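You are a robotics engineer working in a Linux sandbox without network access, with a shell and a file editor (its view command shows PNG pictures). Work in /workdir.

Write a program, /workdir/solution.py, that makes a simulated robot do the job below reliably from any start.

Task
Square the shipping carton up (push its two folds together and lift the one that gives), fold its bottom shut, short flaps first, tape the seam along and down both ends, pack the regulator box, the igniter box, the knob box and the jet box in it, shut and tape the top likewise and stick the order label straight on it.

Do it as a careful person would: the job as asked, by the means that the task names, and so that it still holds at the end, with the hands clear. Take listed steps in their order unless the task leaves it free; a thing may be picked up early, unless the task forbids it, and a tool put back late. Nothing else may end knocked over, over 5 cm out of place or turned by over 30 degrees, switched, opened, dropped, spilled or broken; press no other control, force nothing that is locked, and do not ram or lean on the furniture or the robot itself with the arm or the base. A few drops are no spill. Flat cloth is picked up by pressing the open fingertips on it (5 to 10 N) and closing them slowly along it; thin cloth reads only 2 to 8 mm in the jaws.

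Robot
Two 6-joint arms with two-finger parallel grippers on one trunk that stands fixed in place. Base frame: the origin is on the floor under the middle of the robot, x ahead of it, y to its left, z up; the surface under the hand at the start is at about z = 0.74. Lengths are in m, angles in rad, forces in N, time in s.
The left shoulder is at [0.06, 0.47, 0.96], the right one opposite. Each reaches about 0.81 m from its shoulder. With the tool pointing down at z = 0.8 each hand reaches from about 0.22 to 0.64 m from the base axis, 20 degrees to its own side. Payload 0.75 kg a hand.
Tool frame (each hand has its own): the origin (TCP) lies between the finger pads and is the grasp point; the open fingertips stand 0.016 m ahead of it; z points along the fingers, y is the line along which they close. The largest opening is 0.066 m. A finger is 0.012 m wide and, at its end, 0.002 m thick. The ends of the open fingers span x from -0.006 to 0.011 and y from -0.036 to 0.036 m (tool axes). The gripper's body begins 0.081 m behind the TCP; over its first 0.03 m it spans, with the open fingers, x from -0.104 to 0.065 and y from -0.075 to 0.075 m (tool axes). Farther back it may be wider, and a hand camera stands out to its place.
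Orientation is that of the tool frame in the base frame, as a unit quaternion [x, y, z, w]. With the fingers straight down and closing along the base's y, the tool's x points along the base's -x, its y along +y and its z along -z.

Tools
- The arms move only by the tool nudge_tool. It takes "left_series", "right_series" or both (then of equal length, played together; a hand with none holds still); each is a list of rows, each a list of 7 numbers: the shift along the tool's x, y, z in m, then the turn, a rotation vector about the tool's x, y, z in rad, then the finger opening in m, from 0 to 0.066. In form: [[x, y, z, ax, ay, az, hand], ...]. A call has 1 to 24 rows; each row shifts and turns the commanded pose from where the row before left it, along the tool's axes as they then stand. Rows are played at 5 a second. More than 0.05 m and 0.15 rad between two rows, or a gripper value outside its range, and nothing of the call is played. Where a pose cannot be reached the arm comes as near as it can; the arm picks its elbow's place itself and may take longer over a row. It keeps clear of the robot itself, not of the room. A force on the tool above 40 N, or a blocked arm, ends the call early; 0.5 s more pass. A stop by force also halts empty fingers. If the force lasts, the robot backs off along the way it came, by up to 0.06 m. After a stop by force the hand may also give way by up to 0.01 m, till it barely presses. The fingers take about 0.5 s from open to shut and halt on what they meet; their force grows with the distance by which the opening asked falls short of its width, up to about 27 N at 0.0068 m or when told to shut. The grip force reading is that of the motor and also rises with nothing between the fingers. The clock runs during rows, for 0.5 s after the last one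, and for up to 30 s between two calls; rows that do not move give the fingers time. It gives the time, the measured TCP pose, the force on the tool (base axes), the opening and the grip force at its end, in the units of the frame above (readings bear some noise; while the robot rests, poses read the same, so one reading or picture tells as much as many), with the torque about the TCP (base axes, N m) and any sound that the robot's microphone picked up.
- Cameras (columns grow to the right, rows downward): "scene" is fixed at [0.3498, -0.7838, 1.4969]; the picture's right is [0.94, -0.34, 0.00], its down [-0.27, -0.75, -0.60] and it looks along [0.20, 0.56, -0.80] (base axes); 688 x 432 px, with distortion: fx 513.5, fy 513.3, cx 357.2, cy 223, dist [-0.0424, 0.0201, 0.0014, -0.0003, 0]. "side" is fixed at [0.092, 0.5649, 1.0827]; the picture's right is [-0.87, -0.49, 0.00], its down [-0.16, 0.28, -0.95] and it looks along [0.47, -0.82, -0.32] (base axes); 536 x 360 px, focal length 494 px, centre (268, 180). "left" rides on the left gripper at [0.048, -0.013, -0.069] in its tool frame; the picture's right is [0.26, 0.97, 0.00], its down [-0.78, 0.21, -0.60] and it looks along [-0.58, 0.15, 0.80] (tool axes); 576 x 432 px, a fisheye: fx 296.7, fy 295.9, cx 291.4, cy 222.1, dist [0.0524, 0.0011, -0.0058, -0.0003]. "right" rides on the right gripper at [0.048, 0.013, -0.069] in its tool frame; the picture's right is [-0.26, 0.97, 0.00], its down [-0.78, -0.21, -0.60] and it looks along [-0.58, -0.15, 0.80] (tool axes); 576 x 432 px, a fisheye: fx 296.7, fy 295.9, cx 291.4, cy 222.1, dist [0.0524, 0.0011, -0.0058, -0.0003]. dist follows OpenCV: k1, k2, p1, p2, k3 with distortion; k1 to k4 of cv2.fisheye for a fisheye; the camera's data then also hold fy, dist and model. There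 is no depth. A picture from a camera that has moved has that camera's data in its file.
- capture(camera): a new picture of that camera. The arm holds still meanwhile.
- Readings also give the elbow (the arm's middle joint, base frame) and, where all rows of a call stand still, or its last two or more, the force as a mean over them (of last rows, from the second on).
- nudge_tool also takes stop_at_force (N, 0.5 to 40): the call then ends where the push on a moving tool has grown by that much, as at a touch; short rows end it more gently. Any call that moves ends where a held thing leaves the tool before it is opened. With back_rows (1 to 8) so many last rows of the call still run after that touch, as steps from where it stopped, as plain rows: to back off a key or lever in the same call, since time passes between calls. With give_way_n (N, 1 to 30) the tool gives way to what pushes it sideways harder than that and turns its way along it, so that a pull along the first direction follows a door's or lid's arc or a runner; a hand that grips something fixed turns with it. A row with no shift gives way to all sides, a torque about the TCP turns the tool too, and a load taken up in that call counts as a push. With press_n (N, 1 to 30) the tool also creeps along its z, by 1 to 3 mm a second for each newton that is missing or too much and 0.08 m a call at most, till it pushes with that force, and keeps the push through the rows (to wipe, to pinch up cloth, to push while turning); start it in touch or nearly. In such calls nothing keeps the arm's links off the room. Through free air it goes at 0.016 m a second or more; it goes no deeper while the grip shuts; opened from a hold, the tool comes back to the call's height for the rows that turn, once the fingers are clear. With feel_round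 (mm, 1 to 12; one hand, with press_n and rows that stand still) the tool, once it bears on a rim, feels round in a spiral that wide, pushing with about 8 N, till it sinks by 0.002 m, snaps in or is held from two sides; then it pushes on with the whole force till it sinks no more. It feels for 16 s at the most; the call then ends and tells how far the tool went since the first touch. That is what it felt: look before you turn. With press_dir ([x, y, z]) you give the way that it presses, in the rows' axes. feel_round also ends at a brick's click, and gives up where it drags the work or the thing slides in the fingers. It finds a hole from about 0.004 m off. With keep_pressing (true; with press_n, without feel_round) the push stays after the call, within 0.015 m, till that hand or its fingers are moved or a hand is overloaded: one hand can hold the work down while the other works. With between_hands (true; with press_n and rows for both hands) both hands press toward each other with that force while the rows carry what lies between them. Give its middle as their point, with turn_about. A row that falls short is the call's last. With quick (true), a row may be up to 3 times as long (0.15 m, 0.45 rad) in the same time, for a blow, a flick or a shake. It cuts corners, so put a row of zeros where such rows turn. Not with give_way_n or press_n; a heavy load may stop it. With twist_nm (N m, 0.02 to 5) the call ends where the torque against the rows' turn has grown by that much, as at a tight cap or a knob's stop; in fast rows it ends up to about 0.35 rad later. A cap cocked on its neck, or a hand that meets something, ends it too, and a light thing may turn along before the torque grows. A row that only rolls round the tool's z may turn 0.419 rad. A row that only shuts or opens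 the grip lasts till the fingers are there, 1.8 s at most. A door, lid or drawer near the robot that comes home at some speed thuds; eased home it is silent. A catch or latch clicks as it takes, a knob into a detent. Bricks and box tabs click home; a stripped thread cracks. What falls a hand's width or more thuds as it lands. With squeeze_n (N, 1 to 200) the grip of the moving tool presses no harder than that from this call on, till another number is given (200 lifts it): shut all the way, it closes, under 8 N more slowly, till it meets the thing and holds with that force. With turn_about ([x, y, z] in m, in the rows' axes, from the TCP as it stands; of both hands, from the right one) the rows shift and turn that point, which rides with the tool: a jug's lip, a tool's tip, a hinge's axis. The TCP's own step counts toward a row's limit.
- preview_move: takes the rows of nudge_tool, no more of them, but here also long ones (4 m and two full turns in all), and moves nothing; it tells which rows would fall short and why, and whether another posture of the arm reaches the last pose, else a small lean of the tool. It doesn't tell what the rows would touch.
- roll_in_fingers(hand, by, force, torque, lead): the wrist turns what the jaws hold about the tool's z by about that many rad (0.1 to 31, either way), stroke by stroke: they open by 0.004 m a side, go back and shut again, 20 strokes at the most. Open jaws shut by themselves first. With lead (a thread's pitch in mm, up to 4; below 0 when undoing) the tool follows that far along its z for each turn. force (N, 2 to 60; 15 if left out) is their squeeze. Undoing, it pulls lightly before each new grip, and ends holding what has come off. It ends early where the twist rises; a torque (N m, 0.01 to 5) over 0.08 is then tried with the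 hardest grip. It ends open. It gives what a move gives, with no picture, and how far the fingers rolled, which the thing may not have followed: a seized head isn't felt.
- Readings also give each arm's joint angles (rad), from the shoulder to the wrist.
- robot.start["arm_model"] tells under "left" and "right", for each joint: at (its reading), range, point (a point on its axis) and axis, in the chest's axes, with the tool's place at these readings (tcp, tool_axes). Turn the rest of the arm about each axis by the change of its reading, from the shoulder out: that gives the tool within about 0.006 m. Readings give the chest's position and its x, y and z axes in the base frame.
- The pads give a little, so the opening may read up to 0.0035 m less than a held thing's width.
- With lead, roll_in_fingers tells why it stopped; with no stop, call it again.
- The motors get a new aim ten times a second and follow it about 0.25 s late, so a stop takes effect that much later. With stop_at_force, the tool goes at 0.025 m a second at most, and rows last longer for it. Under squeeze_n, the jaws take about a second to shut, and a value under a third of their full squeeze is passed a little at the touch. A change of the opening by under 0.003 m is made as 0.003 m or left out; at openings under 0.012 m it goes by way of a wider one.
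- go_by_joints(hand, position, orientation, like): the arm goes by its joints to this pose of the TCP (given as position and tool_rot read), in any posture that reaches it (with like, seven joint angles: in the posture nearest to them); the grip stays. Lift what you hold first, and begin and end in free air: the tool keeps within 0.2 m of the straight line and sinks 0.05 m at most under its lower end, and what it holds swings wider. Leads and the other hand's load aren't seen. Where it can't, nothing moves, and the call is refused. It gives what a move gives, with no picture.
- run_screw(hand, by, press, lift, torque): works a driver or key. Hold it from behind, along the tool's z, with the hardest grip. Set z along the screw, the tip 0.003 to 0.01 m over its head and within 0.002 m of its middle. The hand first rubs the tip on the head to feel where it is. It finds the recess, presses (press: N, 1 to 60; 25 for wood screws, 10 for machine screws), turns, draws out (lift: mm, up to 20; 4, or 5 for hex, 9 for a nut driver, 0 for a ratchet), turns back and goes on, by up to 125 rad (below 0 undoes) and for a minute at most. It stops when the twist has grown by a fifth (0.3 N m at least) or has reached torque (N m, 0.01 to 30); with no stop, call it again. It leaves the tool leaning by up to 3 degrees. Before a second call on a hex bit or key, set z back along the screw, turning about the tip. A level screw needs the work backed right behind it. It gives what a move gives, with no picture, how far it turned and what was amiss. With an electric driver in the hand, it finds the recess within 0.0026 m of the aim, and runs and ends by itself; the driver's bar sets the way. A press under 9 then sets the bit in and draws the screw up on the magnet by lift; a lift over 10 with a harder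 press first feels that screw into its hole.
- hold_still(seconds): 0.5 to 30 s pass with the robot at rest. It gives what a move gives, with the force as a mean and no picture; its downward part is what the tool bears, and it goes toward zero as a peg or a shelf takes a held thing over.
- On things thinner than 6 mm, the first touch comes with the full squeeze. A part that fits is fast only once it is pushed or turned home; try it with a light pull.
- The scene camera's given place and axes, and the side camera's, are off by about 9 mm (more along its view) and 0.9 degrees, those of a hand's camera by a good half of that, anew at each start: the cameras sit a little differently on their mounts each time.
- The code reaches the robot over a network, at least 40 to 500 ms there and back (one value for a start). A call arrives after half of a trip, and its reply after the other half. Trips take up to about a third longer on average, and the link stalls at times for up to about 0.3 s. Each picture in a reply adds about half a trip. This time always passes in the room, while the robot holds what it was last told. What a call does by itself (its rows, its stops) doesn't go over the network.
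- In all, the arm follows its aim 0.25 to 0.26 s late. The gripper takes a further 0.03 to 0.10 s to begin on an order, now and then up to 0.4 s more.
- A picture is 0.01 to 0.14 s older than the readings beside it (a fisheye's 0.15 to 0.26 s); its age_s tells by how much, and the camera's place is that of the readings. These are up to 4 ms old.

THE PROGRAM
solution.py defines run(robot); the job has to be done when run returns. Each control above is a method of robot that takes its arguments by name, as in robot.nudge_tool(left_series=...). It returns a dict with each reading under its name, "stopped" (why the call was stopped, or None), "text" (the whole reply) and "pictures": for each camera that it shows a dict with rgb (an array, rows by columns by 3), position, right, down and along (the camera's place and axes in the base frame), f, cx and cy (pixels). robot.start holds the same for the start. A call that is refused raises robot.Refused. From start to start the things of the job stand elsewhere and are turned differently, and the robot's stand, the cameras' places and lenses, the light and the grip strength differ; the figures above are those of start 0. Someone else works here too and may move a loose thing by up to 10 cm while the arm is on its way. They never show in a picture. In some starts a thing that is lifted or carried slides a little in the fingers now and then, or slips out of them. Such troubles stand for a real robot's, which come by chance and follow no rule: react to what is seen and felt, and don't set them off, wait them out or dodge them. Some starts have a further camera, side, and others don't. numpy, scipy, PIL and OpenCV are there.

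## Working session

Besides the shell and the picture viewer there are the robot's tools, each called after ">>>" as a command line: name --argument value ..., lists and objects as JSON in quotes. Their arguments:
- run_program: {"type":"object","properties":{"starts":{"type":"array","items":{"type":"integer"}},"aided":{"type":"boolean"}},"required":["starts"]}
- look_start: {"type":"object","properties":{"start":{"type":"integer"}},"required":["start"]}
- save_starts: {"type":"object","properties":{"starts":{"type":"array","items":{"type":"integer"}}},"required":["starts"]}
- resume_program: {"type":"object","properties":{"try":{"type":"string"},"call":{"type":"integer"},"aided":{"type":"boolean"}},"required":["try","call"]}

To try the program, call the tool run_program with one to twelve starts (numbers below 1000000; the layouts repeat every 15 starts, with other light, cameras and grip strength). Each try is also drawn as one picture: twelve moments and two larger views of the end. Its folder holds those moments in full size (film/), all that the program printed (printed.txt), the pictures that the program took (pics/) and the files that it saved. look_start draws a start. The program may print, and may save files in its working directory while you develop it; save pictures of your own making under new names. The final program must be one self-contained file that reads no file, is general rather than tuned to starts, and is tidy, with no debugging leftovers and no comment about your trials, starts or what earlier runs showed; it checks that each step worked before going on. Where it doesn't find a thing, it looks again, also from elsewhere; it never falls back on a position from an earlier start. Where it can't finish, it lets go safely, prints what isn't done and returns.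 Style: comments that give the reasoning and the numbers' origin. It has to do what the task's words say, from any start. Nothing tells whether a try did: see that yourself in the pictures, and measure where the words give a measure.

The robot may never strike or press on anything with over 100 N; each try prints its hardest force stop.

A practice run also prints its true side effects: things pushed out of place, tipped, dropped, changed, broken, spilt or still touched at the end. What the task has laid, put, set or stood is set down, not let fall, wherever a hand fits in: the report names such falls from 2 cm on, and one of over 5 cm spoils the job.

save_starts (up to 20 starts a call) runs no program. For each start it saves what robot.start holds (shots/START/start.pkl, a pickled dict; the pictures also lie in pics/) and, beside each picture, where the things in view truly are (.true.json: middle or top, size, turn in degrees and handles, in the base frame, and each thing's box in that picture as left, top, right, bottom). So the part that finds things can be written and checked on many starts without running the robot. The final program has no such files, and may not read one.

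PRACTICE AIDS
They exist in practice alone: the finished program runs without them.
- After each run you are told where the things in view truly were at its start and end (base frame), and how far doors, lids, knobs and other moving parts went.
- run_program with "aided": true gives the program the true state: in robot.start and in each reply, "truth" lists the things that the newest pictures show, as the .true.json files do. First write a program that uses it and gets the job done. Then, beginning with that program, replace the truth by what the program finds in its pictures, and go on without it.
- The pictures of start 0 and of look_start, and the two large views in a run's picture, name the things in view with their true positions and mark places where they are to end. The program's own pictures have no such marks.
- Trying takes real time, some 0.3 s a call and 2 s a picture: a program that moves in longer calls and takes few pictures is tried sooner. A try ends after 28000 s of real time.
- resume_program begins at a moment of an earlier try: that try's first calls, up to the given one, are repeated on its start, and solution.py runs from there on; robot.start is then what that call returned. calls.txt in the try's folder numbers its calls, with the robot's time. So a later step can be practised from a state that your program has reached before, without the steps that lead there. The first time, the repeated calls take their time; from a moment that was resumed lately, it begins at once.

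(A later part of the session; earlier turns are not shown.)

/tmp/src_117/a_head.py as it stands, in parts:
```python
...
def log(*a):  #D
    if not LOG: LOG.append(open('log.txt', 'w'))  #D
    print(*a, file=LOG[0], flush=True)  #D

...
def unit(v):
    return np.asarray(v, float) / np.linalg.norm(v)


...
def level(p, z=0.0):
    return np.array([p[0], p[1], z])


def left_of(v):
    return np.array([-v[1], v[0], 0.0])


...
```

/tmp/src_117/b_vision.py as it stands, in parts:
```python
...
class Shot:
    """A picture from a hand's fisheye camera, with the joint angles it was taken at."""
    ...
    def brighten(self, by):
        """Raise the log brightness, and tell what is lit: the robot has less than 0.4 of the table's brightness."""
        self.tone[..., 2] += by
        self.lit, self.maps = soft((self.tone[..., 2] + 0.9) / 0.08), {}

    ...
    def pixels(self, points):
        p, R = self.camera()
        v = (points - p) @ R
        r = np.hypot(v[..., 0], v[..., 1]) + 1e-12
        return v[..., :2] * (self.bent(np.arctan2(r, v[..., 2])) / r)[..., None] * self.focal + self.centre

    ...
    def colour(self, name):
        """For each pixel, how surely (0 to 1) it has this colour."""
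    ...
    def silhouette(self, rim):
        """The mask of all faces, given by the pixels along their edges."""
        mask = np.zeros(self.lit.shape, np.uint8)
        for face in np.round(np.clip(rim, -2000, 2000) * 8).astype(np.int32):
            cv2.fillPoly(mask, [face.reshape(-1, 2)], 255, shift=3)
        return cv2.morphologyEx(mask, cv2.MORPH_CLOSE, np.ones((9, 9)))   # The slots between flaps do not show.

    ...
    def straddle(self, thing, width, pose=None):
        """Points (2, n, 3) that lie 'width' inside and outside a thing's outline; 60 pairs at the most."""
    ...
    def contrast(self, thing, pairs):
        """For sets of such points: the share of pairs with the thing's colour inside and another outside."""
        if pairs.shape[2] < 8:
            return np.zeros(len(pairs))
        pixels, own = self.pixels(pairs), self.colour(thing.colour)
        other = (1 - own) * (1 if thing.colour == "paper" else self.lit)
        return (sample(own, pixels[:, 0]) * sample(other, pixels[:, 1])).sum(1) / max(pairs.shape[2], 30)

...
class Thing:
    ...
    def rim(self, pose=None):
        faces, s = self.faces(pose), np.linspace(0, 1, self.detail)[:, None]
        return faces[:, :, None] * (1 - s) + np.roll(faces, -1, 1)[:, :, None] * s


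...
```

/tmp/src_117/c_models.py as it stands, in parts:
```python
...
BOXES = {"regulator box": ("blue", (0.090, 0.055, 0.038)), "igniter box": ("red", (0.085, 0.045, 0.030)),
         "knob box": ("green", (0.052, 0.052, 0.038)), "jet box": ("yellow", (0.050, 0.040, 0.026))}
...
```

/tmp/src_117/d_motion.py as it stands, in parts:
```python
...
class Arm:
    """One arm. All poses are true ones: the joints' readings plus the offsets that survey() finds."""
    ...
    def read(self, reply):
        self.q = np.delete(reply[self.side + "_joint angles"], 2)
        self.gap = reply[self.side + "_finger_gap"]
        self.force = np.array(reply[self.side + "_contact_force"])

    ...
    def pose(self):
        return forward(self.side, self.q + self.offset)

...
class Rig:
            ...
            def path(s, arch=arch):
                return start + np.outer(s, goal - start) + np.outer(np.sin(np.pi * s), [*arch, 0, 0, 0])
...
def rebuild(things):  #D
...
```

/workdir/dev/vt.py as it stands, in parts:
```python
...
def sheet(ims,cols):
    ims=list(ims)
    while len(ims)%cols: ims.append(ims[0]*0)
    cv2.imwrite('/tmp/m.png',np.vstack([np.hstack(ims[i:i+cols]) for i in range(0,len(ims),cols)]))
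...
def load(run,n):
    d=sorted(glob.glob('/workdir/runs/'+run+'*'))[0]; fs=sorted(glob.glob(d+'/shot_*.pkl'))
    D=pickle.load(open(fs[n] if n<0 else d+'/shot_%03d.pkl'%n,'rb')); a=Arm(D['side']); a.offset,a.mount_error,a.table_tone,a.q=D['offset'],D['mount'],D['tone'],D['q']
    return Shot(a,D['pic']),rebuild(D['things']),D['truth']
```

```bash
cd /workdir; cat dev/ih.py | head -40; grep -n "def straddle" -A22 src/b_vision.py; grep -n "def contrast" -A22 src/b_vision.py; ls -d runs/1[0-2]*_start* | wc -l; df -h /workdir | tail -1; for d in runs/1[01]*_start* runs/12[01]*_start*; do [ -f $d/log.txt ] && grep -H -B1 "left the tool" $d/log.txt | grep -v "^--" | grep "miss" | cut -c1-190; done | awk '!s[$0]++' | head -60
```

```text
exec(open('/workdir/dev/vt.py').read())
import re
np.set_printoptions(precision=2,suppress=True,linewidth=200)
rows=[];ims=[]
for d in sorted(glob.glob('runs/10[039]_*')):
    L=open(d+'/log.txt').read().split('\n')
    for i,l in enumerate(L[:-1]):
        m=re.match(r'shot (\d+) ',l); k=re.match(r'\s*in hand (\w+ box) (\S+) (\S+)',L[i+1])
        if not(m and k): continue
        if float(k[3])>0.3 and int(m[1])%4: continue
        s,things,T=load(d[5:],int(m[1]))
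        if k[1] not in T: continue
        b=things[k[1]]; v=T[k[1]]; pose=true_pose(T,b); b.z=v['centre'][2]-b.size[2]/2
        R=s.arm.pose[1]; along=unit(left_of(R[:,1])); tcp=s.arm.pose[0]
        pose[:2]-=level(R[:,1])[:2]*((level(pose)-level(tcp))@R[:,1])
        slides=np.arange(-0.024,0.025,0.002)
        pairs=[s.straddle(b,0.003,pose+level(along)*x) for x in slides]
        out=[]
        for mode in (0,1):
            if mode:
                s.tone[...,2]+=0.5; s.lit=soft((s.tone[...,2]+0.9)/0.08).astype(np.float32); s.maps={}
            sc=np.array([s.contrast(b,p[None])[0] for p in pairs])-5*np.abs(slides)
            out+=[slides[sc.argmax()]*1000,sc.max()]
        rows.append(out)
        if min(out[1],out[3])<0.25 or abs(out[0]-out[2])>2.1: print(d[5:],m[1],k[1],k[2],k[3],np.array(out),'tilt',v['tilt'])
R=np.array(rows); print(len(R),np.percentile(R[:,1],[1,5,20,50]),np.percentile(R[:,3],[1,5,20,50]))
139:    def straddle(self, thing, width, pose=None):
140-        """Points (2, n, 3) that lie 'width' inside and outside a thing's outline; 60 pairs at the most."""
141-        index, pixels, normals = self.outline(thing, pose)
142-        thin = slice(None, None, len(index) // 60 + 1)
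143-        points = thing.rim(pose).reshape(-1, 3)[index[thin]]
144-        out = self.rays(pixels[thin] + normals[thin]) - self.rays(pixels[thin])
145-        out *= width / np.linalg.norm(out, axis=1, keepdims=True)
146-        return np.array([points - out, points + out])
147-
148-    def contrast(self, thing, pairs):
149-        """For sets of such points: the share of pairs with the thing's colour inside and another outside."""
150-        if pairs.shape[2] < 8:
151-            return np.zeros(len(pairs))
152-        pixels, own = self.pixels(pairs), self.colour(thing.colour)
153-        other = (1 - own) * (1 if thing.colour == "paper" else self.lit)
154-        return (sample(own, pixels[:, 0]) * sample(other, pixels[:, 1])).sum(1) / max(pairs.shape[2], 30)
155-
156-    def edges(self, thing, pixels, normals, reach):
157-        """Along each normal: the offset in pixels at which the thing's colour ends, and how clearly."""
158-        steps, rows = np.arange(-reach - 5, reach + 6), np.arange(len(pixels))
159-        line = pixels[:, None] + normals[:, None] * steps[:, None]
160-        own, rgb = sample(self.colour(thing.colour), line), sample(self.rgb, line)
161-
148:    def contrast(self, thing, pairs):
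149-        """For sets of such points: the share of pairs with the thing's colour inside and another outside."""
150-        if pairs.shape[2] < 8:
151-            return np.zeros(len(pairs))
152-        pixels, own = self.pixels(pairs), self.colour(thing.colour)
153-        other = (1 - own) * (1 if thing.colour == "paper" else self.lit)
154-        return (sample(own, pixels[:, 0]) * sample(other, pixels[:, 1])).sum(1) / max(pairs.shape[2], 30)
155-
156-    def edges(self, thing, pixels, normals, reach):
157-        """Along each normal: the offset in pixels at which the thing's colour ends, and how clearly."""
158-        steps, rows = np.arange(-reach - 5, reach + 6), np.arange(len(pixels))
159-        line = pixels[:, None] + normals[:, None] * steps[:, None]
160-        own, rgb = sample(self.colour(thing.colour), line), sample(self.rgb, line)
161-
162-        def mean(values, first, last):
163-            return np.mean([values[:, 5 + d:6 + d + 2 * reach] for d in range(first, last + 1)], axis=0)
164-
165-        jump = mean(rgb, -3, -2) - mean(rgb, 2, 3)
166-        size = np.linalg.norm(jump, axis=-1)
167-        score = mean(own, -4, -2) * (1 - mean(own, 2, 5)) * size / (size + 10) * (1 - 0.3 * (steps[5:-5] / reach)**2)
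168-        if thing.colour != "paper":  # An edge against black is a finger, except on the black label feeder.
169-            score *= mean(sample(self.lit, line), 3, 5)
170-        best = score.argmax(1)
115
/dev/vda        252G   12G   70G  15% /
runs/100_start1/log.txt:423 l [ 0.295 -0.021  0.917] miss [ 8. -3. 11.] [-2. -1.  0.] F [0. 0. 1.] g 28.6 stopped in row 4 (left hand): the held thing left the tool; the commanded pose is no
runs/100_start1/log.txt:423 r [ 0.468 -0.158  0.918] miss [-4.  9. 12.] [ 1. -1.  1.] F [3. 2. 4.] g 30.8 stopped in row 4 (left hand): the held thing left the tool; the commanded pose is no
runs/100_start1/log.txt:424 l [ 0.293 -0.019  0.914] miss [ 6. -1.  9.] [-1. -1. -0.] F [-1.  0.  4.] g 31.5 stopped in row 1 (right hand): the held thing left the tool; the commanded pose i
runs/100_start1/log.txt:424 r [ 0.468 -0.157  0.916] miss [-3. 10. 10.] [ 1. -1.  1.] F [2. 1. 4.] g 29.7 stopped in row 1 (right hand): the held thing left the tool; the commanded pose is n
runs/100_start1/log.txt:424 l [ 0.293 -0.019  0.914] miss [0. 0. 0.] [0. 0. 0.] F [-1.  0.  4.] g 31.5 stopped in row 1 (right hand): the held thing left the tool; the commanded pose is now 
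runs/100_start1/log.txt:424 r [ 0.468 -0.157  0.916] miss [0. 0. 0.] [0. 0. 0.] F [2. 1. 4.] g 29.7 stopped in row 1 (right hand): the held thing left the tool; the commanded pose is now the
runs/100_start1/log.txt:426 l [ 0.292 -0.02   0.914] miss [ 8. -5. 10.] [-1. -2. -1.] F [ 0. -1.  2.] g 20.3 stopped in row 4 (left hand): the held thing left the tool; the commanded pose is
runs/100_start1/log.txt:426 r [ 0.472 -0.162  0.916] miss [-3.  8. 11.] [ 1. -1.  0.] F [4. 2. 3.] g 20.7 stopped in row 4 (left hand): the held thing left the tool; the commanded pose is no
runs/100_start1/log.txt:430 l [ 0.285 -0.015  0.914] miss [ 4. -2.  9.] [-1. -1.  0.] F [-1.  2. -1.] g 14.4 stopped in row 3 (right hand): the held thing left the tool; the commanded pose i
runs/100_start1/log.txt:430 r [ 0.472 -0.16   0.916] miss [-6. 12. 11.] [ 2. -1.  2.] F [1. 4. 3.] g 15.1 stopped in row 3 (right hand): the held thing left the tool; the commanded pose is n
runs/100_start1/log.txt:430 l [ 0.285 -0.015  0.914] miss [0. 0. 0.] [0. 0. 0.] F [-1.  2. -1.] g 14.4 stopped in row 3 (right hand): the held thing left the tool; the commanded pose is now 
runs/100_start1/log.txt:430 r [ 0.472 -0.16   0.916] miss [0. 0. 0.] [0. 0. 0.] F [1. 4. 3.] g 15.1 stopped in row 3 (right hand): the held thing left the tool; the commanded pose is now the
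runs/100_start1/log.txt:1046 l [ 0.286 -0.022  0.829] miss [ 6. -2.  7.] [-1. -0.  0.] F [-1.  4. -1.] g 18.7 stopped in row 3 (left hand): the held thing left the tool; the commanded pose i
runs/100_start10/log.txt-401 r [ 0.332 -0.156  0.91 ] miss [ 2. -1. -0.] [-0.  1. -1.] F [-1.  1. -7.] g 49.9  
runs/100_start10/log.txt:497 l [ 0.296 -0.029  0.918] miss [ 7. -4. 12.] [-2. -1.  0.] F [ 1. -1.  2.] g 28.9 stopped in row 4 (left hand): the held thing left the tool; the commanded pose i
runs/100_start10/log.txt:497 r [ 0.47  -0.167  0.909] miss [-5.  5.  3.] [ 1. -0.  0.] F [2. 2. 3.] g 28.9 stopped in row 4 (left hand): the held thing left the tool; the commanded pose is n
runs/100_start10/log.txt:500 l [ 0.293 -0.023  0.916] miss [ 7. -1. 11.] [-1. -1. -0.] F [ 2. -2.  1.] g 19.0 stopped in row 4 (left hand): the held thing left the tool; the commanded pose i
runs/100_start10/log.txt:500 r [ 0.472 -0.168  0.911] miss [-7.  7.  6.] [1. 0. 1.] F [0. 1. 1.] g 18.7 stopped in row 4 (left hand): the held thing left the tool; the commanded pose is now 
runs/100_start10/log.txt:500 l [ 0.293 -0.023  0.916] miss [0. 0. 0.] [0. 0. 0.] F [ 2. -2.  1.] g 19.0 stopped in row 4 (left hand): the held thing left the tool; the commanded pose is now 
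runs/100_start10/log.txt:500 r [ 0.472 -0.168  0.911] miss [0. 0. 0.] [0. 0. 0.] F [0. 1. 1.] g 18.7 stopped in row 4 (left hand): the held thing left the tool; the commanded pose is now the
runs/100_start10/log.txt:501 l [ 0.291 -0.023  0.917] miss [ 8. -3. 12.] [-1. -1. -0.] F [ 4. -6. -0.] g 12.2 stopped in row 2 (left hand): the held thing left the tool; the commanded pose i
runs/100_start10/log.txt:501 r [ 0.476 -0.171  0.911] miss [-6.  6.  6.] [ 1. -0.  1.] F [-1.  2.  0.] g 13.5 stopped in row 2 (left hand): the held thing left the tool; the commanded pose i
runs/100_start10/log.txt:503 l [ 0.29  -0.024  0.916] miss [ 7. -4. 11.] [-1. -1. -1.] F [-1.  1.  1.] g 13.0 stopped in row 1 (right hand): the held thing left the tool; the commanded pose 
runs/100_start10/log.txt:503 r [ 0.475 -0.17   0.911] miss [-6.  7.  6.] [ 1. -0.  1.] F [-1. -0.  2.] g 14.8 stopped in row 1 (right hand): the held thing left the tool; the commanded pose 
runs/100_start10/log.txt:1228 l [ 0.291 -0.026  0.826] miss [ 5. -5.  3.] [-1. -1.  0.] F [-1.  2. -2.] g 29.1 stopped in row 4 (left hand): the held thing left the tool; the commanded pose 
runs/100_start10/log.txt:1232 l [ 0.282 -0.02   0.826] miss [ 3. -3.  4.] [-1. -0.  0.] F [ 0. -2. -0.] g 14.3 stopped in row 2 (left hand): the held thing left the tool; the commanded pose 
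runs/100_start10/log.txt:1234 l [ 0.281 -0.018  0.827] miss [ 0. -2.  5.] [-1. -0. -0.] F [ 2. -3. -0.] g 13.5 stopped in row 1 (left hand): the held thing left the tool; the commanded pose 
runs/100_start10/log.txt:1234 l [ 0.281 -0.018  0.827] miss [0. 0. 0.] [0. 0. 0.] F [ 2. -3. -0.] g 13.5 stopped in row 1 (left hand): the held thing left the tool; the commanded pose is now
runs/100_start11/log.txt:499 l [ 0.292 -0.019  0.916] miss [ 5. -1. 11.] [-1. -1. -0.] F [-1.  3.  0.] g 21.1 stopped in row 4 (right hand): the held thing left the tool; the commanded pose 
runs/100_start11/log.txt:499 r [ 0.475 -0.164  0.915] miss [-3. 10. 10.] [ 1. -0.  1.] F [0. 0. 4.] g 20.0 stopped in row 4 (right hand): the held thing left the tool; the commanded pose is 
runs/100_start11/log.txt:499 l [ 0.292 -0.019  0.916] miss [0. 0. 0.] [0. 0. 0.] F [-1.  3.  0.] g 21.1 stopped in row 4 (right hand): the held thing left the tool; the commanded pose is now
runs/100_start11/log.txt:499 r [ 0.475 -0.164  0.915] miss [0. 0. 0.] [0. 0. 0.] F [0. 0. 4.] g 20.0 stopped in row 4 (right hand): the held thing left the tool; the commanded pose is now th
runs/100_start11/log.txt:500 l [ 0.29  -0.019  0.915] miss [ 6. -4. 10.] [-1. -1. -0.] F [-2.  4. -2.] g 12.2 stopped in row 3 (left hand): the held thing left the tool; the commanded pose i
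runs/100_start11/log.txt:500 r [ 0.476 -0.165  0.914] miss [-4. 10.  8.] [ 1. -1.  2.] F [-1. -1.  3.] g 14.3 stopped in row 3 (left hand): the held thing left the tool; the commanded pose i
runs/100_start11/log.txt:503 l [ 0.291 -0.019  0.914] miss [ 6. -4.  9.] [-1. -2. -0.] F [-2.  4.  1.] g 13.8 stopped in row 7 (right hand): the held thing left the tool; the commanded pose 
runs/100_start11/log.txt:503 r [ 0.476 -0.165  0.915] miss [-4. 10.  8.] [ 1. -1.  1.] F [-0.  0.  4.] g 13.8 stopped in row 7 (right hand): the held thing left the tool; the commanded pose 
runs/100_start11/log.txt:503 l [ 0.291 -0.019  0.914] miss [0. 0. 0.] [0. 0. 0.] F [-2.  4.  1.] g 13.8 stopped in row 7 (right hand): the held thing left the tool; the commanded pose is now
runs/100_start11/log.txt:503 r [ 0.476 -0.165  0.915] miss [0. 0. 0.] [0. 0. 0.] F [-0.  0.  4.] g 13.8 stopped in row 7 (right hand): the held thing left the tool; the commanded pose is now
runs/100_start11/log.txt:1152 l [ 0.295 -0.025  0.828] miss [ 6. -4.  5.] [-1. -0.  0.] F [-2.  5. -0.] g 29.4 stopped in row 4 (left hand): the held thing left the tool; the commanded pose 
runs/100_start11/log.txt:1156 l [ 0.284 -0.02   0.829] miss [ 2. -3.  7.] [-1. -0.  0.] F [ 1. -1.  1.] g 14.6 stopped in row 2 (left hand): the held thing left the tool; the commanded pose 
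runs/100_start11/log.txt:1158 l [ 0.284 -0.018  0.826] miss [ 1. -1.  4.] [-1. -0. -0.] F [ 1. -2.  3.] g 14.3 stopped in row 1 (left hand): the held thing left the tool; the commanded pose 
runs/100_start11/log.txt:1158 l [ 0.284 -0.018  0.826] miss [0. 0. 0.] [0. 0. 0.] F [ 1. -2.  3.] g 14.3 stopped in row 1 (left hand): the held thing left the tool; the commanded pose is now
runs/100_start12/log.txt:433 l [ 0.295 -0.02   0.916] miss [ 8. -2. 10.] [-1. -2. -0.] F [-1.  1. -1.] g 20.7 stopped in row 3 (right hand): the held thing left the tool; the commanded pose 
runs/100_start12/log.txt:433 r [ 0.475 -0.161  0.916] miss [-5. 10. 10.] [ 1. -1.  2.] F [3. 1. 5.] g 19.0 stopped in row 3 (right hand): the held thing left the tool; the commanded pose is 
runs/100_start12/log.txt:1076 l [ 0.291 -0.024  0.827] miss [ 3. -3.  5.] [-0. -0.  0.] F [-1.  2. -1.] g 29.6 stopped in row 4 (left hand): the held thing left the tool; the commanded pose 
runs/100_start12/log.txt:1081 l [ 0.283 -0.018  0.827] miss [ 2. -2.  5.] [-1. -0.  0.] F [-2.  3. -2.] g 12.4 stopped in row 3 (left hand): the held thing left the tool; the commanded pose 
runs/100_start12/log.txt:1081 l [ 0.283 -0.018  0.827] miss [0. 0. 0.] [0. 0. 0.] F [-2.  3. -2.] g 12.4 stopped in row 3 (left hand): the held thing left the tool; the commanded pose is now
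runs/100_start13/log.txt:413 l [ 0.302 -0.023  0.915] miss [ 8. -1.  9.] [-1. -2. -0.] F [-3.  7. -1.] g 29.8 stopped in row 5 (right hand): the held thing left the tool; the commanded pose 
runs/100_start13/log.txt:413 r [ 0.474 -0.163  0.915] miss [-4.  9.  9.] [ 1. -0.  1.] F [3. 2. 5.] g 29.0 stopped in row 5 (right hand): the held thing left the tool; the commanded pose is 
runs/100_start13/log.txt:413 l [ 0.302 -0.023  0.915] miss [0. 0. 0.] [0. 0. 0.] F [-3.  7. -1.] g 29.8 stopped in row 5 (right hand): the held thing left the tool; the commanded pose is now
runs/100_start13/log.txt:413 r [ 0.474 -0.163  0.915] miss [0. 0. 0.] [0. 0. 0.] F [3. 2. 5.] g 29.0 stopped in row 5 (right hand): the held thing left the tool; the commanded pose is now th
runs/100_start13/log.txt:416 l [ 0.297 -0.021  0.915] miss [ 7. -2. 11.] [-2. -1.  0.] F [-2.  6.  0.] g 21.3 stopped in row 10 (right hand): the held thing left the tool; the commanded pose
runs/100_start13/log.txt:416 r [ 0.477 -0.166  0.915] miss [-4.  9. 10.] [ 1. -1.  1.] F [2. 4. 5.] g 20.5 stopped in row 10 (right hand): the held thing left the tool; the commanded pose is
runs/100_start13/log.txt:416 l [ 0.297 -0.021  0.915] miss [0. 0. 0.] [0. 0. 0.] F [-2.  6.  0.] g 21.3 stopped in row 10 (right hand): the held thing left the tool; the commanded pose is no
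runs/100_start13/log.txt:416 r [ 0.477 -0.166  0.915] miss [0. 0. 0.] [0. 0. 0.] F [2. 4. 5.] g 20.5 stopped in row 10 (right hand): the held thing left the tool; the commanded pose is now t
runs/100_start13/log.txt:418 l [ 0.294 -0.02   0.914] miss [ 5. -3.  9.] [-1. -1.  0.] F [-0.  1.  1.] g 15.0 stopped in row 4 (left hand): the held thing left the tool; the commanded pose i
runs/100_start13/log.txt:418 r [ 0.479 -0.169  0.915] miss [-4.  7. 10.] [ 1. -1.  0.] F [2. 4. 4.] g 15.0 stopped in row 4 (left hand): the held thing left the tool; the commanded pose is n
runs/100_start13/log.txt:419 l [ 0.293 -0.02   0.916] miss [ 5. -3. 11.] [-1. -1. -0.] F [-1.  3.  0.] g 15.0 stopped in row 2 (right hand): the held thing left the tool; the commanded pose 
runs/100_start13/log.txt:419 r [ 0.477 -0.167  0.915] miss [-6. 10. 10.] [ 1. -0.  1.] F [1. 3. 4.] g 14.4 stopped in row 2 (right hand): the held thing left the tool; the commanded pose is 
runs/100_start13/log.txt:1064 l [ 0.287 -0.026  0.831] miss [ 6. -5.  9.] [-1. -1.  1.] F [-1.  1.  1.] g 20.8 stopped in row 4 (left hand): the held thing left the tool; the commanded pose 
```

```bash
cd /workdir; python3 - <<'E'
import glob,re
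for f in sorted(glob.glob('runs/*_start*/log.txt'),key=lambda f:int(f[5:].split('_')[0])):
    n=int(f[5:].split('_')[0])
    if n<85: continue
    L=open(f).read().split('\n'); step=''
    for i,l in enumerate(L):
        if l.startswith('STEP'): step=l[5:30]
        if l.startswith('MISHAP') and 'left the tool' in l:
            side='l' if 'left hand' in l else 'r'
            p=[x for x in L[max(0,i-40):i] if 'left the tool' in x and ' miss ' in x and x.split()[1]==side]
            j=max(k for k in range(i) if L[k].startswith('jaws') and k< L.index(p[0])) if p else 0
            t0=[x for x in L[:j] if ' miss ' in x][-1].split()[0] if p else 0
            print(f[5:-8],step,side,p and re.sub(r'\s+',' ',p[0].split('miss')[0]),'grip at',t0)
E
```

```text
100_start6 11 pack the igniter box l 800 l [0.308 0.182 0.814]  grip at 796
102_start6 11 pack the igniter box l 802 l [0.304 0.181 0.815]  grip at 796
103_start15 6 shut and tape the botto r 607 r [ 0.472 -0.418 1.141]  grip at 581
103_start22 1 make room l 116 l [0.335 0.142 0.857]  grip at 111
103_start22 16 shut and tape the top r 1697 r [ 0.446 -0.516 0.872]  grip at 1690
103_start25 6 shut and tape the botto r 625 r [ 0.425 -0.525 0.804]  grip at 495
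103_start18 11 pack the igniter box l 828 l [0.405 0.271 0.807]  grip at 823
105_start15 6 drop r 639 r [ 0.58 -0.562 1.041]  grip at 618
109_start22 11 pack the igniter box l 805 l [0.306 0.258 0.848]  grip at 798
109_start22 13 pack the jet box l 970 l [0.485 0.305 0.828]  grip at 964
109_start30 11 pack the igniter box l 1016 l [0.497 0.213 0.989]  grip at 1007
109_start30 12 pack the knob box l 1123 l [0.595 0.188 0.83 ]  grip at 1118
109_start30 13 pack the jet box l 1320 l [0.419 0.227 0.854]  grip at 1314
109_start30 13 pack the jet box l 1380 l [0.424 0.225 0.809]  grip at 1374
109_start25 1 make room l 197 l [0.316 0.33 0.875]  grip at 188
110_start45 11 pack the igniter box l 982 l [0.339 0.229 0.839]  grip at 976
111_start49 6 shut and tape the botto r 523 r [ 0.484 -0.534 1.116]  grip at 412
111_start48 6 shut and tape the botto r 530 r [ 0.514 -0.345 1.146]  grip at 506
118_start1018 1 make room l 126 l [0.34 0.165 0.805]  grip at 112
120_start1018 10 pack the regulator box l 1047 l [0.323 0.165 0.863]  grip at 1041
121_start1030 6 shut and tape the botto r 718 r [ 0.487 -0.526 0.915]  grip at 589
121_start1029 1 make room l 161 l [0.512 0.026 0.831]  grip at 156
```

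```bash
cd /workdir; cat > /tmp/ih2.py <<'E'
exec(open('/workdir/dev/vt.py').read())
import re
np.set_printoptions(precision=2,suppress=True,linewidth=200)
rows=[]
for d in sorted(glob.glob('runs/1[012]*_start*')):
    if not os.path.exists(d+'/log.txt'): continue
    L=open(d+'/log.txt').read().split('\n')
    for i,l in enumerate(L[:-1]):
        m=re.match(r'shot (\d+) ',l); k=re.match(r'\s*in hand (\w+ box) (\S+) (\S+)',L[i+1])
        if not(m and k): continue
        k2=re.match(r'\s*in hand (\w+ box) (\S+) (\S+)',L[i+2])
        rows.append((d[5:],int(m[1]),k[1],int(k[2]),float(k[3]),k2 and (int(k2[2]),float(k2[3])), 'take' if 'jaws' in L[i-1] else 'put'))
print(len(rows))
for name in BOXES:
    s=np.array([r[4] for r in rows if r[2]==name]); print(name,len(s),np.percentile(s,[1,3,10,30,50]))
for r in rows:
    if r[4]<0.25 or abs(r[3])>10: print(r)
pickle.dump(rows,open('/tmp/rows.pkl','wb'))
E
python3 /tmp/ih2.py
```

```text
911
regulator box 256 [0.29 0.34 0.42 0.52 0.63]
igniter box 215 [0.15 0.22 0.37 0.48 0.54]
knob box 243 [0.11 0.17 0.32 0.47 0.56]
jet box 197 [0.24 0.33 0.4  0.5  0.56]
('103_start16', 16, 'igniter box', 0, 0.02, None, 'take')
('103_start26', 24, 'knob box', -4, 0.12, None, 'take')
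('109_start15', 25, 'knob box', 12, 0.31, None, 'put')
('109_start22', 76, 'knob box', -6, 0.21, None, 'take')
('109_start26', 24, 'knob box', 4, 0.08, None, 'take')
('109_start26', 27, 'knob box', 2, 0.22, None, 'take')
('109_start28', 65, 'knob box', -12, 0.08, None, 'take')
('109_start28', 77, 'knob box', -4, 0.13, None, 'take')
('109_start31', 16, 'igniter box', 2, 0.09, None, 'take')
('109_start34', 67, 'jet box', -4, 0.14, None, 'put')
('110_start26', 24, 'knob box', 0, 0.11, None, 'take')
('110_start26', 62, 'regulator box', 24, 0.17, None, 'take')
('110_start35', 24, 'knob box', -4, 0.11, None, 'take')
('110_start41', 24, 'knob box', 0, 0.15, None, 'take')
('110_start42', 20, 'knob box', 6, 0.22, None, 'take')
('110_start45', 83, 'igniter box', -2, 0.18, None, 'take')
('110_start45', 84, 'igniter box', -6, 0.19, None, 'put')
('111_start46', 16, 'igniter box', 0, 0.22, None, 'take')
('111_start46', 73, 'knob box', 2, 0.22, None, 'take')
('111_start46', 80, 'jet box', 6, 0.2, None, 'put')
('111_start47', 63, 'igniter box', 0, 0.23, None, 'put')
('111_start49', 67, 'jet box', 6, 0.24, None, 'put')
('111_start50', 28, 'jet box', 0, 0.24, None, 'take')
('111_start60', 72, 'knob box', -12, 0.53, None, 'take')
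('121_start1031', 24, 'knob box', 4, 0.12, None, 'take')
('121_start1034', 62, 'igniter box', -4, 0.15, None, 'take')
('121_start1034', 63, 'igniter box', -6, 0.16, None, 'put')
```

```bash
cd /workdir; cat > /tmp/ih3.py <<'E'
exec(open('/workdir/dev/vt.py').read())
np.set_printoptions(precision=2,suppress=True,linewidth=200)
rows=pickle.load(open('/tmp/rows.pkl','rb'))
ims=[]
for r in rows:
    if (r[4]<0.23 or abs(r[3])>10) and not r[0].startswith('103'):
        s,things,T=load(r[0],r[1])
        im=cv2.resize(np.clip(s.rgb[...,::-1],0,255).astype(np.uint8),None,fx=0.44,fy=0.44,interpolation=cv2.INTER_AREA)
        cv2.putText(im,f'{r[0]} {r[1]} {r[3]} {r[4]}',(3,14),0,0.45,(255,255,255),1); ims.append(im)
sheet(ims,5)
E
python3 /tmp/ih3.py
```

```text
(no output)
```

View /tmp/m.png

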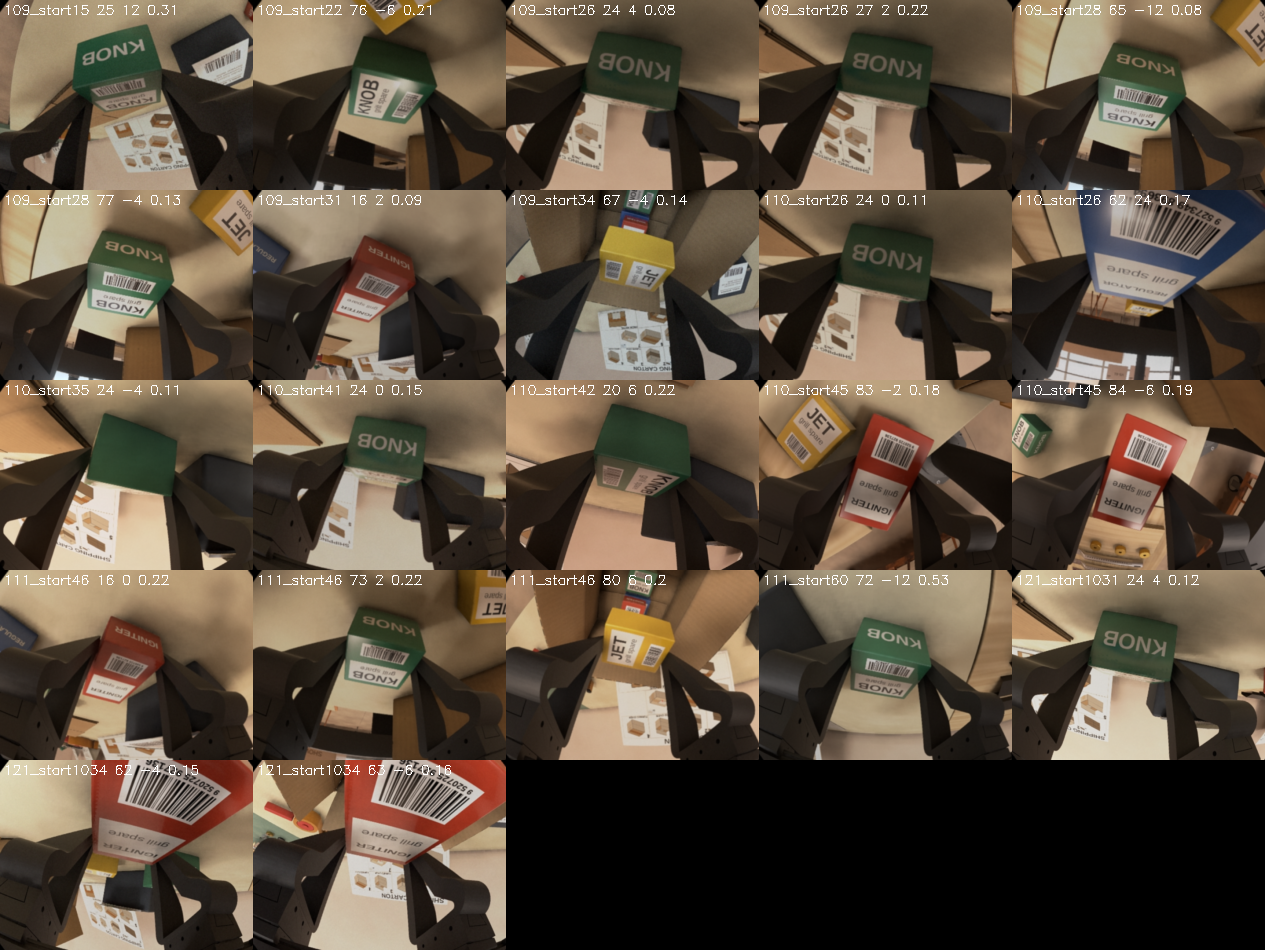

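```bash
cd /workdir; grep -n "def silhouette" -A10 src/b_vision.py; grep -n "def brighten" -A8 src/b_vision.py; cat > /tmp/ih4.py <<'E'
exec(open('/workdir/dev/vt.py').read())
np.set_printoptions(precision=2,suppress=True,linewidth=200)
rows=pickle.load(open('/tmp/rows.pkl','rb'))
out=[]
for r in rows:
    if r[6]!='take' or int(r[0].split('_')[0])<109: continue
    s,things,T=load(r[0]+'',r[1]) if False else (None,None,None)
    D=pickle.load(open(f'runs/{r[0]}/shot_{r[1]:03d}.pkl','rb')); a=Arm(D['side']); a.offset,a.mount_error,a.table_tone,a.q=D['offset'],D['mount'],D['tone'],D['q']
    s=Shot(a,D['pic']); things=rebuild(D['things']); b=things[r[2]]
    R=a.pose[1]; along=unit(left_of(R[:,1])); middle=level(b.pose); middle=middle-level(R[:,1])*((middle-level(a.pose[0]))@R[:,1])
    slides=np.arange(-0.06,0.061,0.002)
    pairs=[s.straddle(b,0.003,np.append((middle+along*x)[:2],b.pose[2])) for x in slides]
    res=[]
    for _ in range(2):
        sc=np.array([s.contrast(b,p[None])[0] for p in pairs])-np.minimum(5*np.abs(slides),0.1)
        res+=[slides[sc.argmax()]*1000,sc.max()]
        if _==0:
            own=s.colour(b.colour)>0.5
            sil=s.silhouette(s.pixels(b.rim(np.append(middle[:2],b.pose[2]))))>0
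            sil=cv2.dilate(sil.astype(np.uint8),np.ones((21,21),np.uint8))>0
            stray=(own&~sil).sum()/max((own&sil).sum(),1); share=(own&sil).sum()/sil.sum()
        s.brighten(0.5)
    out.append((r[0],r[1],r[2],r[3],r[4],*res,stray,share))
    if abs(res[0])>11 or abs(res[2])>11 or stray>0.3 or res[1]<0.2: print(*r[:5],np.array(res),round(stray,2),round(share,2))
print(len(out),np.percentile([o[-2] for o in out],[50,90,99]),np.percentile([o[-1] for o in out],[0,1,10,50]))
E
time python3 /tmp/ih4.py
```

```text
119:    def silhouette(self, rim):
120-        """The mask of all faces, given by the pixels along their edges."""
121-        mask = np.zeros(self.lit.shape, np.uint8)
122-        for face in np.round(np.clip(rim, -2000, 2000) * 8).astype(np.int32):
123-            cv2.fillPoly(mask, [face.reshape(-1, 2)], 255, shift=3)
124-        return cv2.morphologyEx(mask, cv2.MORPH_CLOSE, np.ones((9, 9)))   # The slots between flaps do not show.
125-
126-    def outline(self, thing, pose=None):
127-        """Which of a thing's edge points lie on its outline here, their pixels and outward normals."""
128-        rim = self.pixels(thing.rim(pose))
129-        mask = self.silhouette(rim)
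51:    def brighten(self, by):
52-        """Raise the log brightness, and tell what is lit: the robot has less than 0.4 of the table's brightness."""
53-        self.tone[..., 2] += by
54-        self.lit, self.maps = soft((self.tone[..., 2] + 0.9) / 0.08), {}
55-
56-    def table_tone(self, tone):
57-        """Tone of the table top, the brightest yellowish surface in the working area."""
58-        seen = sample(tone, self.pixels(grid(np.arange(0.31, 0.62, 0.005), np.arange(-0.6, 0.25, 0.005), TABLE)))
59-        seen = seen[seen[..., 2] > 3.5]   # Darker than 30 of 255, a pixel's hue is mere grain.
109_start26 24 knob box 4 0.08 [ 0.    0.1  -2.    0.33] 0.0 0.51
109_start28 65 knob box -12 0.08 [ -6.     0.13 -36.     0.19] 0.0 0.16
109_start28 77 knob box -4 0.13 [-4.    0.18 -4.    0.21] 0.0 0.16
110_start26 24 knob box 0 0.11 [-4.    0.11 -4.    0.38] 0.0 0.46
110_start26 62 regulator box 24 0.17 [28.    0.45 26.    0.52] 0.95 0.31
110_start26 69 regulator box 0 0.28 [46.    0.27  0.    0.37] 0.45 0.28
110_start35 24 knob box -4 0.11 [-4.    0.11 -4.    0.47] 0.0 0.37
110_start41 24 knob box 0 0.15 [-2.    0.18 -4.    0.42] 0.0 0.42
111_start46 16 igniter box 0 0.22 [0.   0.19 0.   0.32] 0.02 0.41
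121_start1031 24 knob box 4 0.12 [ 0.    0.16 -2.    0.37] 0.0 0.52
121_start1034 62 igniter box -4 0.15 [44.    0.27 44.    0.31] 1.53 0.31
379 [0.   0.02 0.15] [0.16 0.24 0.31 0.43]
real	0m46.671s
user	0m40.034s
sys	0m3.044s
```

```bash
cd /workdir; cat > /tmp/v.py <<'E'
exec(open('/workdir/dev/vt.py').read())
ims=[]
for n in (61,62,68,69):
    s,th,T=load('110_start26',n)
    im=cv2.resize(np.clip(s.rgb[...,::-1],0,255).astype(np.uint8),None,fx=0.55,fy=0.55,interpolation=cv2.INTER_AREA)
    cv2.putText(im,str(n),(5,20),0,0.7,(255,255,255),2)
    ims.append(im)
sheet(ims,4)
E
python3 /tmp/v.py; grep -n "shot 69" -B6 -A12 runs/110_start26/log.txt | cut -c1-150
```

```text
722-866 l [0.473 0.2   0.86 ] miss [ 0. -1. -0.] [-0.  0. -0.] F [-12.   6.  -0.] g 65.7  
723-shot 68 left [ 0.46  0.96  0.77  0.31  1.86 -2.53]
724-   locate regulator box [ 0.83 38.  ] [  0.422   0.199 182.491] moved [-0.441  1.273 -0.873]
725-869 l [0.438 0.201 0.801] miss [-1.  1. -1.] [-0.  0. -0.] F [10. -4. -3.] g 65.7  
726-871 l [0.429 0.198 0.773] miss [-1. -2.  2.] [-0. -0.  0.] F [-8.  5.  2.] g 65.7  
727-jaws [('l', 54.7)] 
728:shot 69 left [ 0.51  0.93  1.14  0.31  1.52 -2.59]
729-   in hand regulator box 0 0.28
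730-      ~ 877 regulator box [44.  5. 85.] 0
731-877 l [0.474 0.203 0.859] miss [ 2.  1. -2.] [1. 0. 0.] F [-12.   6.  -2.] g 54.7  
732-travel left [ 1.   0.7  0.8 -0.1  1.1  0.4] [ 0.  -0.2 -0.3] 0.005
733-      ~ 883 regulator box [ -52. -269.  129.] 137
734-883 l [ 0.41  -0.063  0.987] miss [-2. -2. -0.] [ 0. -0. -0.] F [ 1. -2.  1.] g 54.7  
735-      ~ 884 regulator box [ 3.  2. -7.] 0
736-884 l [ 0.414 -0.06   0.98 ] miss [ 1.  2. -7.] [ 0.  1. -0.] F [  7. -12.  -0.] g 54.7  
737-      ~ 885 regulator box [-2. -2.  9.] 0
738-885 l [ 0.411 -0.062  0.988] miss [-1. -0.  1.] [ 0. -0. -0.] F [ 2. -3. -4.] g 54.7  
739-shot 70 left [ 1.03  0.71  0.8  -0.15  1.13  0.43]
740-   in hand regulator box 2 0.55
```

View /tmp/m.png

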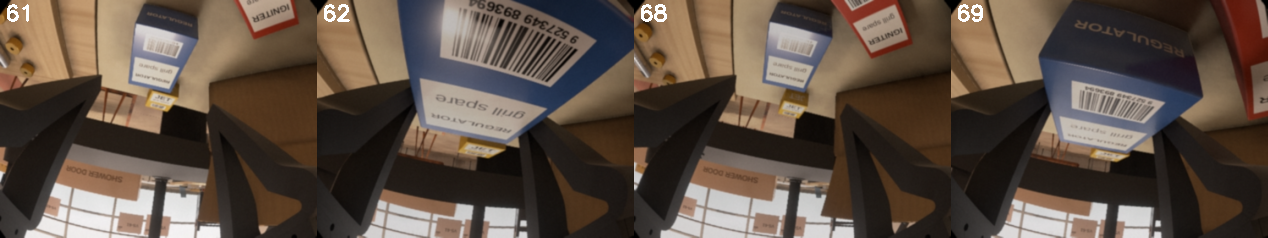

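```bash
cd /workdir; sed -n 1,118p src/b_vision.py; cat > /tmp/ih4.py <<'E'
exec(open('/workdir/dev/vt.py').read())
np.set_printoptions(precision=2,suppress=True,linewidth=200)
rows=pickle.load(open('/tmp/rows.pkl','rb'))
out=[]
def overlap(s,b,pose):
    expected=s.silhouette(s.pixels(b.rim(pose)))>0
    _,patches=cv2.connectedComponents((s.colour(b.colour)>0.5).astype(np.uint8))
    counts=np.bincount(patches[expected]); counts[0]=0
    seen=np.isin(patches,np.flatnonzero(counts>200))
    if not seen.any(): return 0
    hull=cv2.fillConvexPoly(np.zeros(seen.shape,np.uint8),cv2.convexHull(cv2.findNonZero(seen.astype(np.uint8))),1)>0
    return (hull&expected).sum()/(hull|expected).sum()
for r in rows:
    if r[6]!='take' or int(r[0].split('_')[0])<109: continue
    D=pickle.load(open(f'runs/{r[0]}/shot_{r[1]:03d}.pkl','rb')); a=Arm(D['side']); a.offset,a.mount_error,a.table_tone,a.q=D['offset'],D['mount'],D['tone'],D['q']
    s=Shot(a,D['pic']); things=rebuild(D['things']); b=things[r[2]]
    R=a.pose[1]; along=unit(left_of(R[:,1])); middle=level(b.pose); middle=middle-level(R[:,1])*((middle-level(a.pose[0]))@R[:,1])
    along=along*np.sign(along@R[:,0])
    s.brighten(0.5)
    v=[overlap(s,b,np.append((middle+along*x)[:2],b.pose[2])) for x in (0,-0.045,-0.03,0.03,0.045)]
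    out.append(v)
    if v[0]<0.68: print(*r[:5],np.array(v))
o=np.array(out); print(np.percentile(o,[0,1,10,50,90,99,100],axis=0))
E
time python3 /tmp/ih4.py
```

```text
# ------------------------------------------------------------------ vision
# Only the hand cameras are used: they can be put wherever the view is good.
# Each thing is a model of known size whose outline is fitted to colour edges.

def soft(x):
    return 1 / (1 + np.exp(-np.clip(x, -30, 30)))


def tones(rgb):
    """Log ratios R/G and G/B, which shade leaves alone, and the log brightness."""
    c = np.log(rgb + 4)
    return np.stack([c[..., 0] - c[..., 1], c[..., 1] - c[..., 2], c.max(-1)], -1)


def sample(image, pixels):
    """Interpolated values at any array of pixel places; zero outside the picture."""
    flat = pixels.reshape(-1, 2).astype(np.float32)
    sheet = np.resize(flat, (len(flat) // 1000 + 1, 1000, 2))
    values = cv2.remap(image, sheet, None, cv2.INTER_LINEAR).reshape(-1, *image.shape[2:])
    return values[:len(flat)].reshape(*pixels.shape[:-1], *image.shape[2:])


def grid(xs, ys, z):
    return np.stack(np.broadcast_arrays(np.asarray(xs)[:, None], np.asarray(ys)[None, :], z), -1)


# Colours as log ratios (R/G, G/B) less those of the table top, which takes out the
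# light and the camera's cast, each with the distance it may stray off that hue.
COLOURS = {"card": (0.18, 0.16, 0.07), "tape": (0.37, 0.70, 0.13), "paper": (-0.05, -0.18, 0.07),
           "blue": (-0.22, -0.50, 0.12), "red": (0.65, 0.07, 0.13), "green": (-0.36, 0.09, 0.12),
           "yellow": (0.12, 0.58, 0.10)}


class Shot:
    """A picture from a hand's fisheye camera, with the joint angles it was taken at."""

    def __init__(self, arm, picture):
        self.arm, self.q = arm, arm.q.copy()
        self.focal = np.array([picture["f"], picture["fy"]])
        self.centre = np.array([picture["cx"], picture["cy"]])
        self.dist = picture["dist"]
        U, _, V = np.linalg.svd(np.column_stack([picture[k] for k in ("right", "down", "along")]))
        p, R = forward(arm.side, self.q)
        self.mount = R.T @ (picture["position"] - p), R.T @ U @ V
        self.slack = np.zeros(3)
        self.rgb = cv2.GaussianBlur(picture["rgb"].astype(np.float32), (0, 0), 0.8)
        tone = tones(cv2.GaussianBlur(self.rgb, (0, 0), 0.8))
        self.tone = tone - self.table_tone(tone).astype(np.float32)
        self.brighten(0)

    def brighten(self, by):
        """Raise the log brightness, and tell what is lit: the robot has less than 0.4 of the table's brightness."""
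        self.tone[..., 2] += by
        self.lit, self.maps = soft((self.tone[..., 2] + 0.9) / 0.08), {}

    def table_tone(self, tone):
        """Tone of the table top, the brightest yellowish surface in the working area."""
        seen = sample(tone, self.pixels(grid(np.arange(0.31, 0.62, 0.005), np.arange(-0.6, 0.25, 0.005), TABLE)))
        seen = seen[seen[..., 2] > 3.5]   # Darker than 30 of 255, a pixel's hue is mere grain.
        known = self.arm.table_tone
        if known is not None:
            seen = seen[np.linalg.norm(seen[:, :2] - known[:2], axis=1) < 0.1]
            if len(seen) < 300:
                return np.append(known[:2], np.percentile(tone[..., 2], 95))
        if not len(seen):
            raise Trouble("the table is not in view")
        green = seen[:, 2] - np.maximum(seen[:, 0], 0)
        found = np.median(seen[green >= np.percentile(green, 85 if known is None else 50)], axis=0)
        if known is None:
            self.arm.table_tone = found
        return found

    def camera(self):
        """True place and axes of the camera, by the arm's calibration."""
        p, R = forward(self.arm.side, self.q + self.arm.offset)
        error = self.arm.mount_error
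        return p + R @ (self.mount[0] + error[3:]), rot(self.slack) @ R @ rot(error[:3]) @ self.mount[1]

    def bent(self, angle):
        """The fisheye law of cv2.fisheye; beyond 85 degrees its polynomial no longer holds."""
        k, a = self.dist, np.minimum(angle**2, 2.2)
        return angle * (1 + a * (k[0] + a * (k[1] + a * (k[2] + a * k[3]))))

    def pixels(self, points):
        p, R = self.camera()
        v = (points - p) @ R
        r = np.hypot(v[..., 0], v[..., 1]) + 1e-12
        return v[..., :2] * (self.bent(np.arctan2(r, v[..., 2])) / r)[..., None] * self.focal + self.centre

    def rays(self, pixels):
        m = (pixels - self.centre) / self.focal
        r = np.linalg.norm(m, axis=-1, keepdims=True) + 1e-12
        angles = np.linspace(0, 1.6, 200)
        a = np.interp(r, self.bent(angles), angles)
        return np.concatenate([m / r * np.sin(a), np.cos(a)], -1) @ self.camera()[1].T

    def colour(self, name):
        """For each pixel, how surely (0 to 1) it has this colour."""
        if name not in self.maps:
            a, b, bright = np.moveaxis(self.tone, -1, 0)
            if name == "table":
                like = soft((0.07 - np.hypot(a, b)) / 0.012) * soft((bright + 0.7) / 0.08)
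            else:
                ca, cb, stray = COLOURS[name]
                size = np.hypot(ca, cb)
                along, off = (a * ca + b * cb) / size**2, np.abs(a * cb - b * ca) / size
                floor = {"paper": -0.45, "tape": -1.8}.get(name, -1.3)   # the least log brightness that it has in shade
                like = (soft((along - 0.5) / 0.1) * soft((stray * (1 + 0.5 * np.maximum(along, 0)) - off) / 0.015)
                        * soft((bright - floor) / 0.08))
            self.maps[name] = like.astype(np.float32)
        return self.maps[name]

    def share(self, name, points):
        """Of those points that the robot does not hide: the share with this colour, and their count."""
        pixels = self.pixels(points)
        seen = sample(self.lit, pixels) > 0.5
        return (sample(self.colour(name), pixels)[seen] > 0.5).mean() if seen.any() else 0.0, seen.sum()

109_start28 65 knob box -12 0.08 [0.51 0.53 0.65 0.16 0.05]
109_start28 77 knob box -4 0.13 [0.53 0.51 0.67 0.17 0.05]
109_start30 27 knob box 0 0.48 [0.66 0.16 0.28 0.35 0.29]
110_start26 62 regulator box 24 0.17 [0.68 0.22 0.32 0.96 0.93]
111_start30 24 knob box 2 0.39 [0.66 0.14 0.26 0.35 0.3 ]
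116_start1005 24 knob box 2 0.45 [0.67 0.15 0.27 0.36 0.31]
121_start1034 62 igniter box -4 0.15 [0.38 0.   0.16 0.8  0.95]
[[0.38 0.   0.14 0.16 0.  ]
 [0.66 0.02 0.22 0.18 0.01]
 [0.8  0.18 0.32 0.29 0.1 ]
 [0.91 0.31 0.45 0.45 0.35]
 [0.95 0.4  0.55 0.66 0.56]
 [0.97 0.47 0.65 0.77 0.66]
 [0.97 0.53 0.67 0.96 0.95]]
real	0m18.804s
user	0m16.076s
sys	0m2.697s
```

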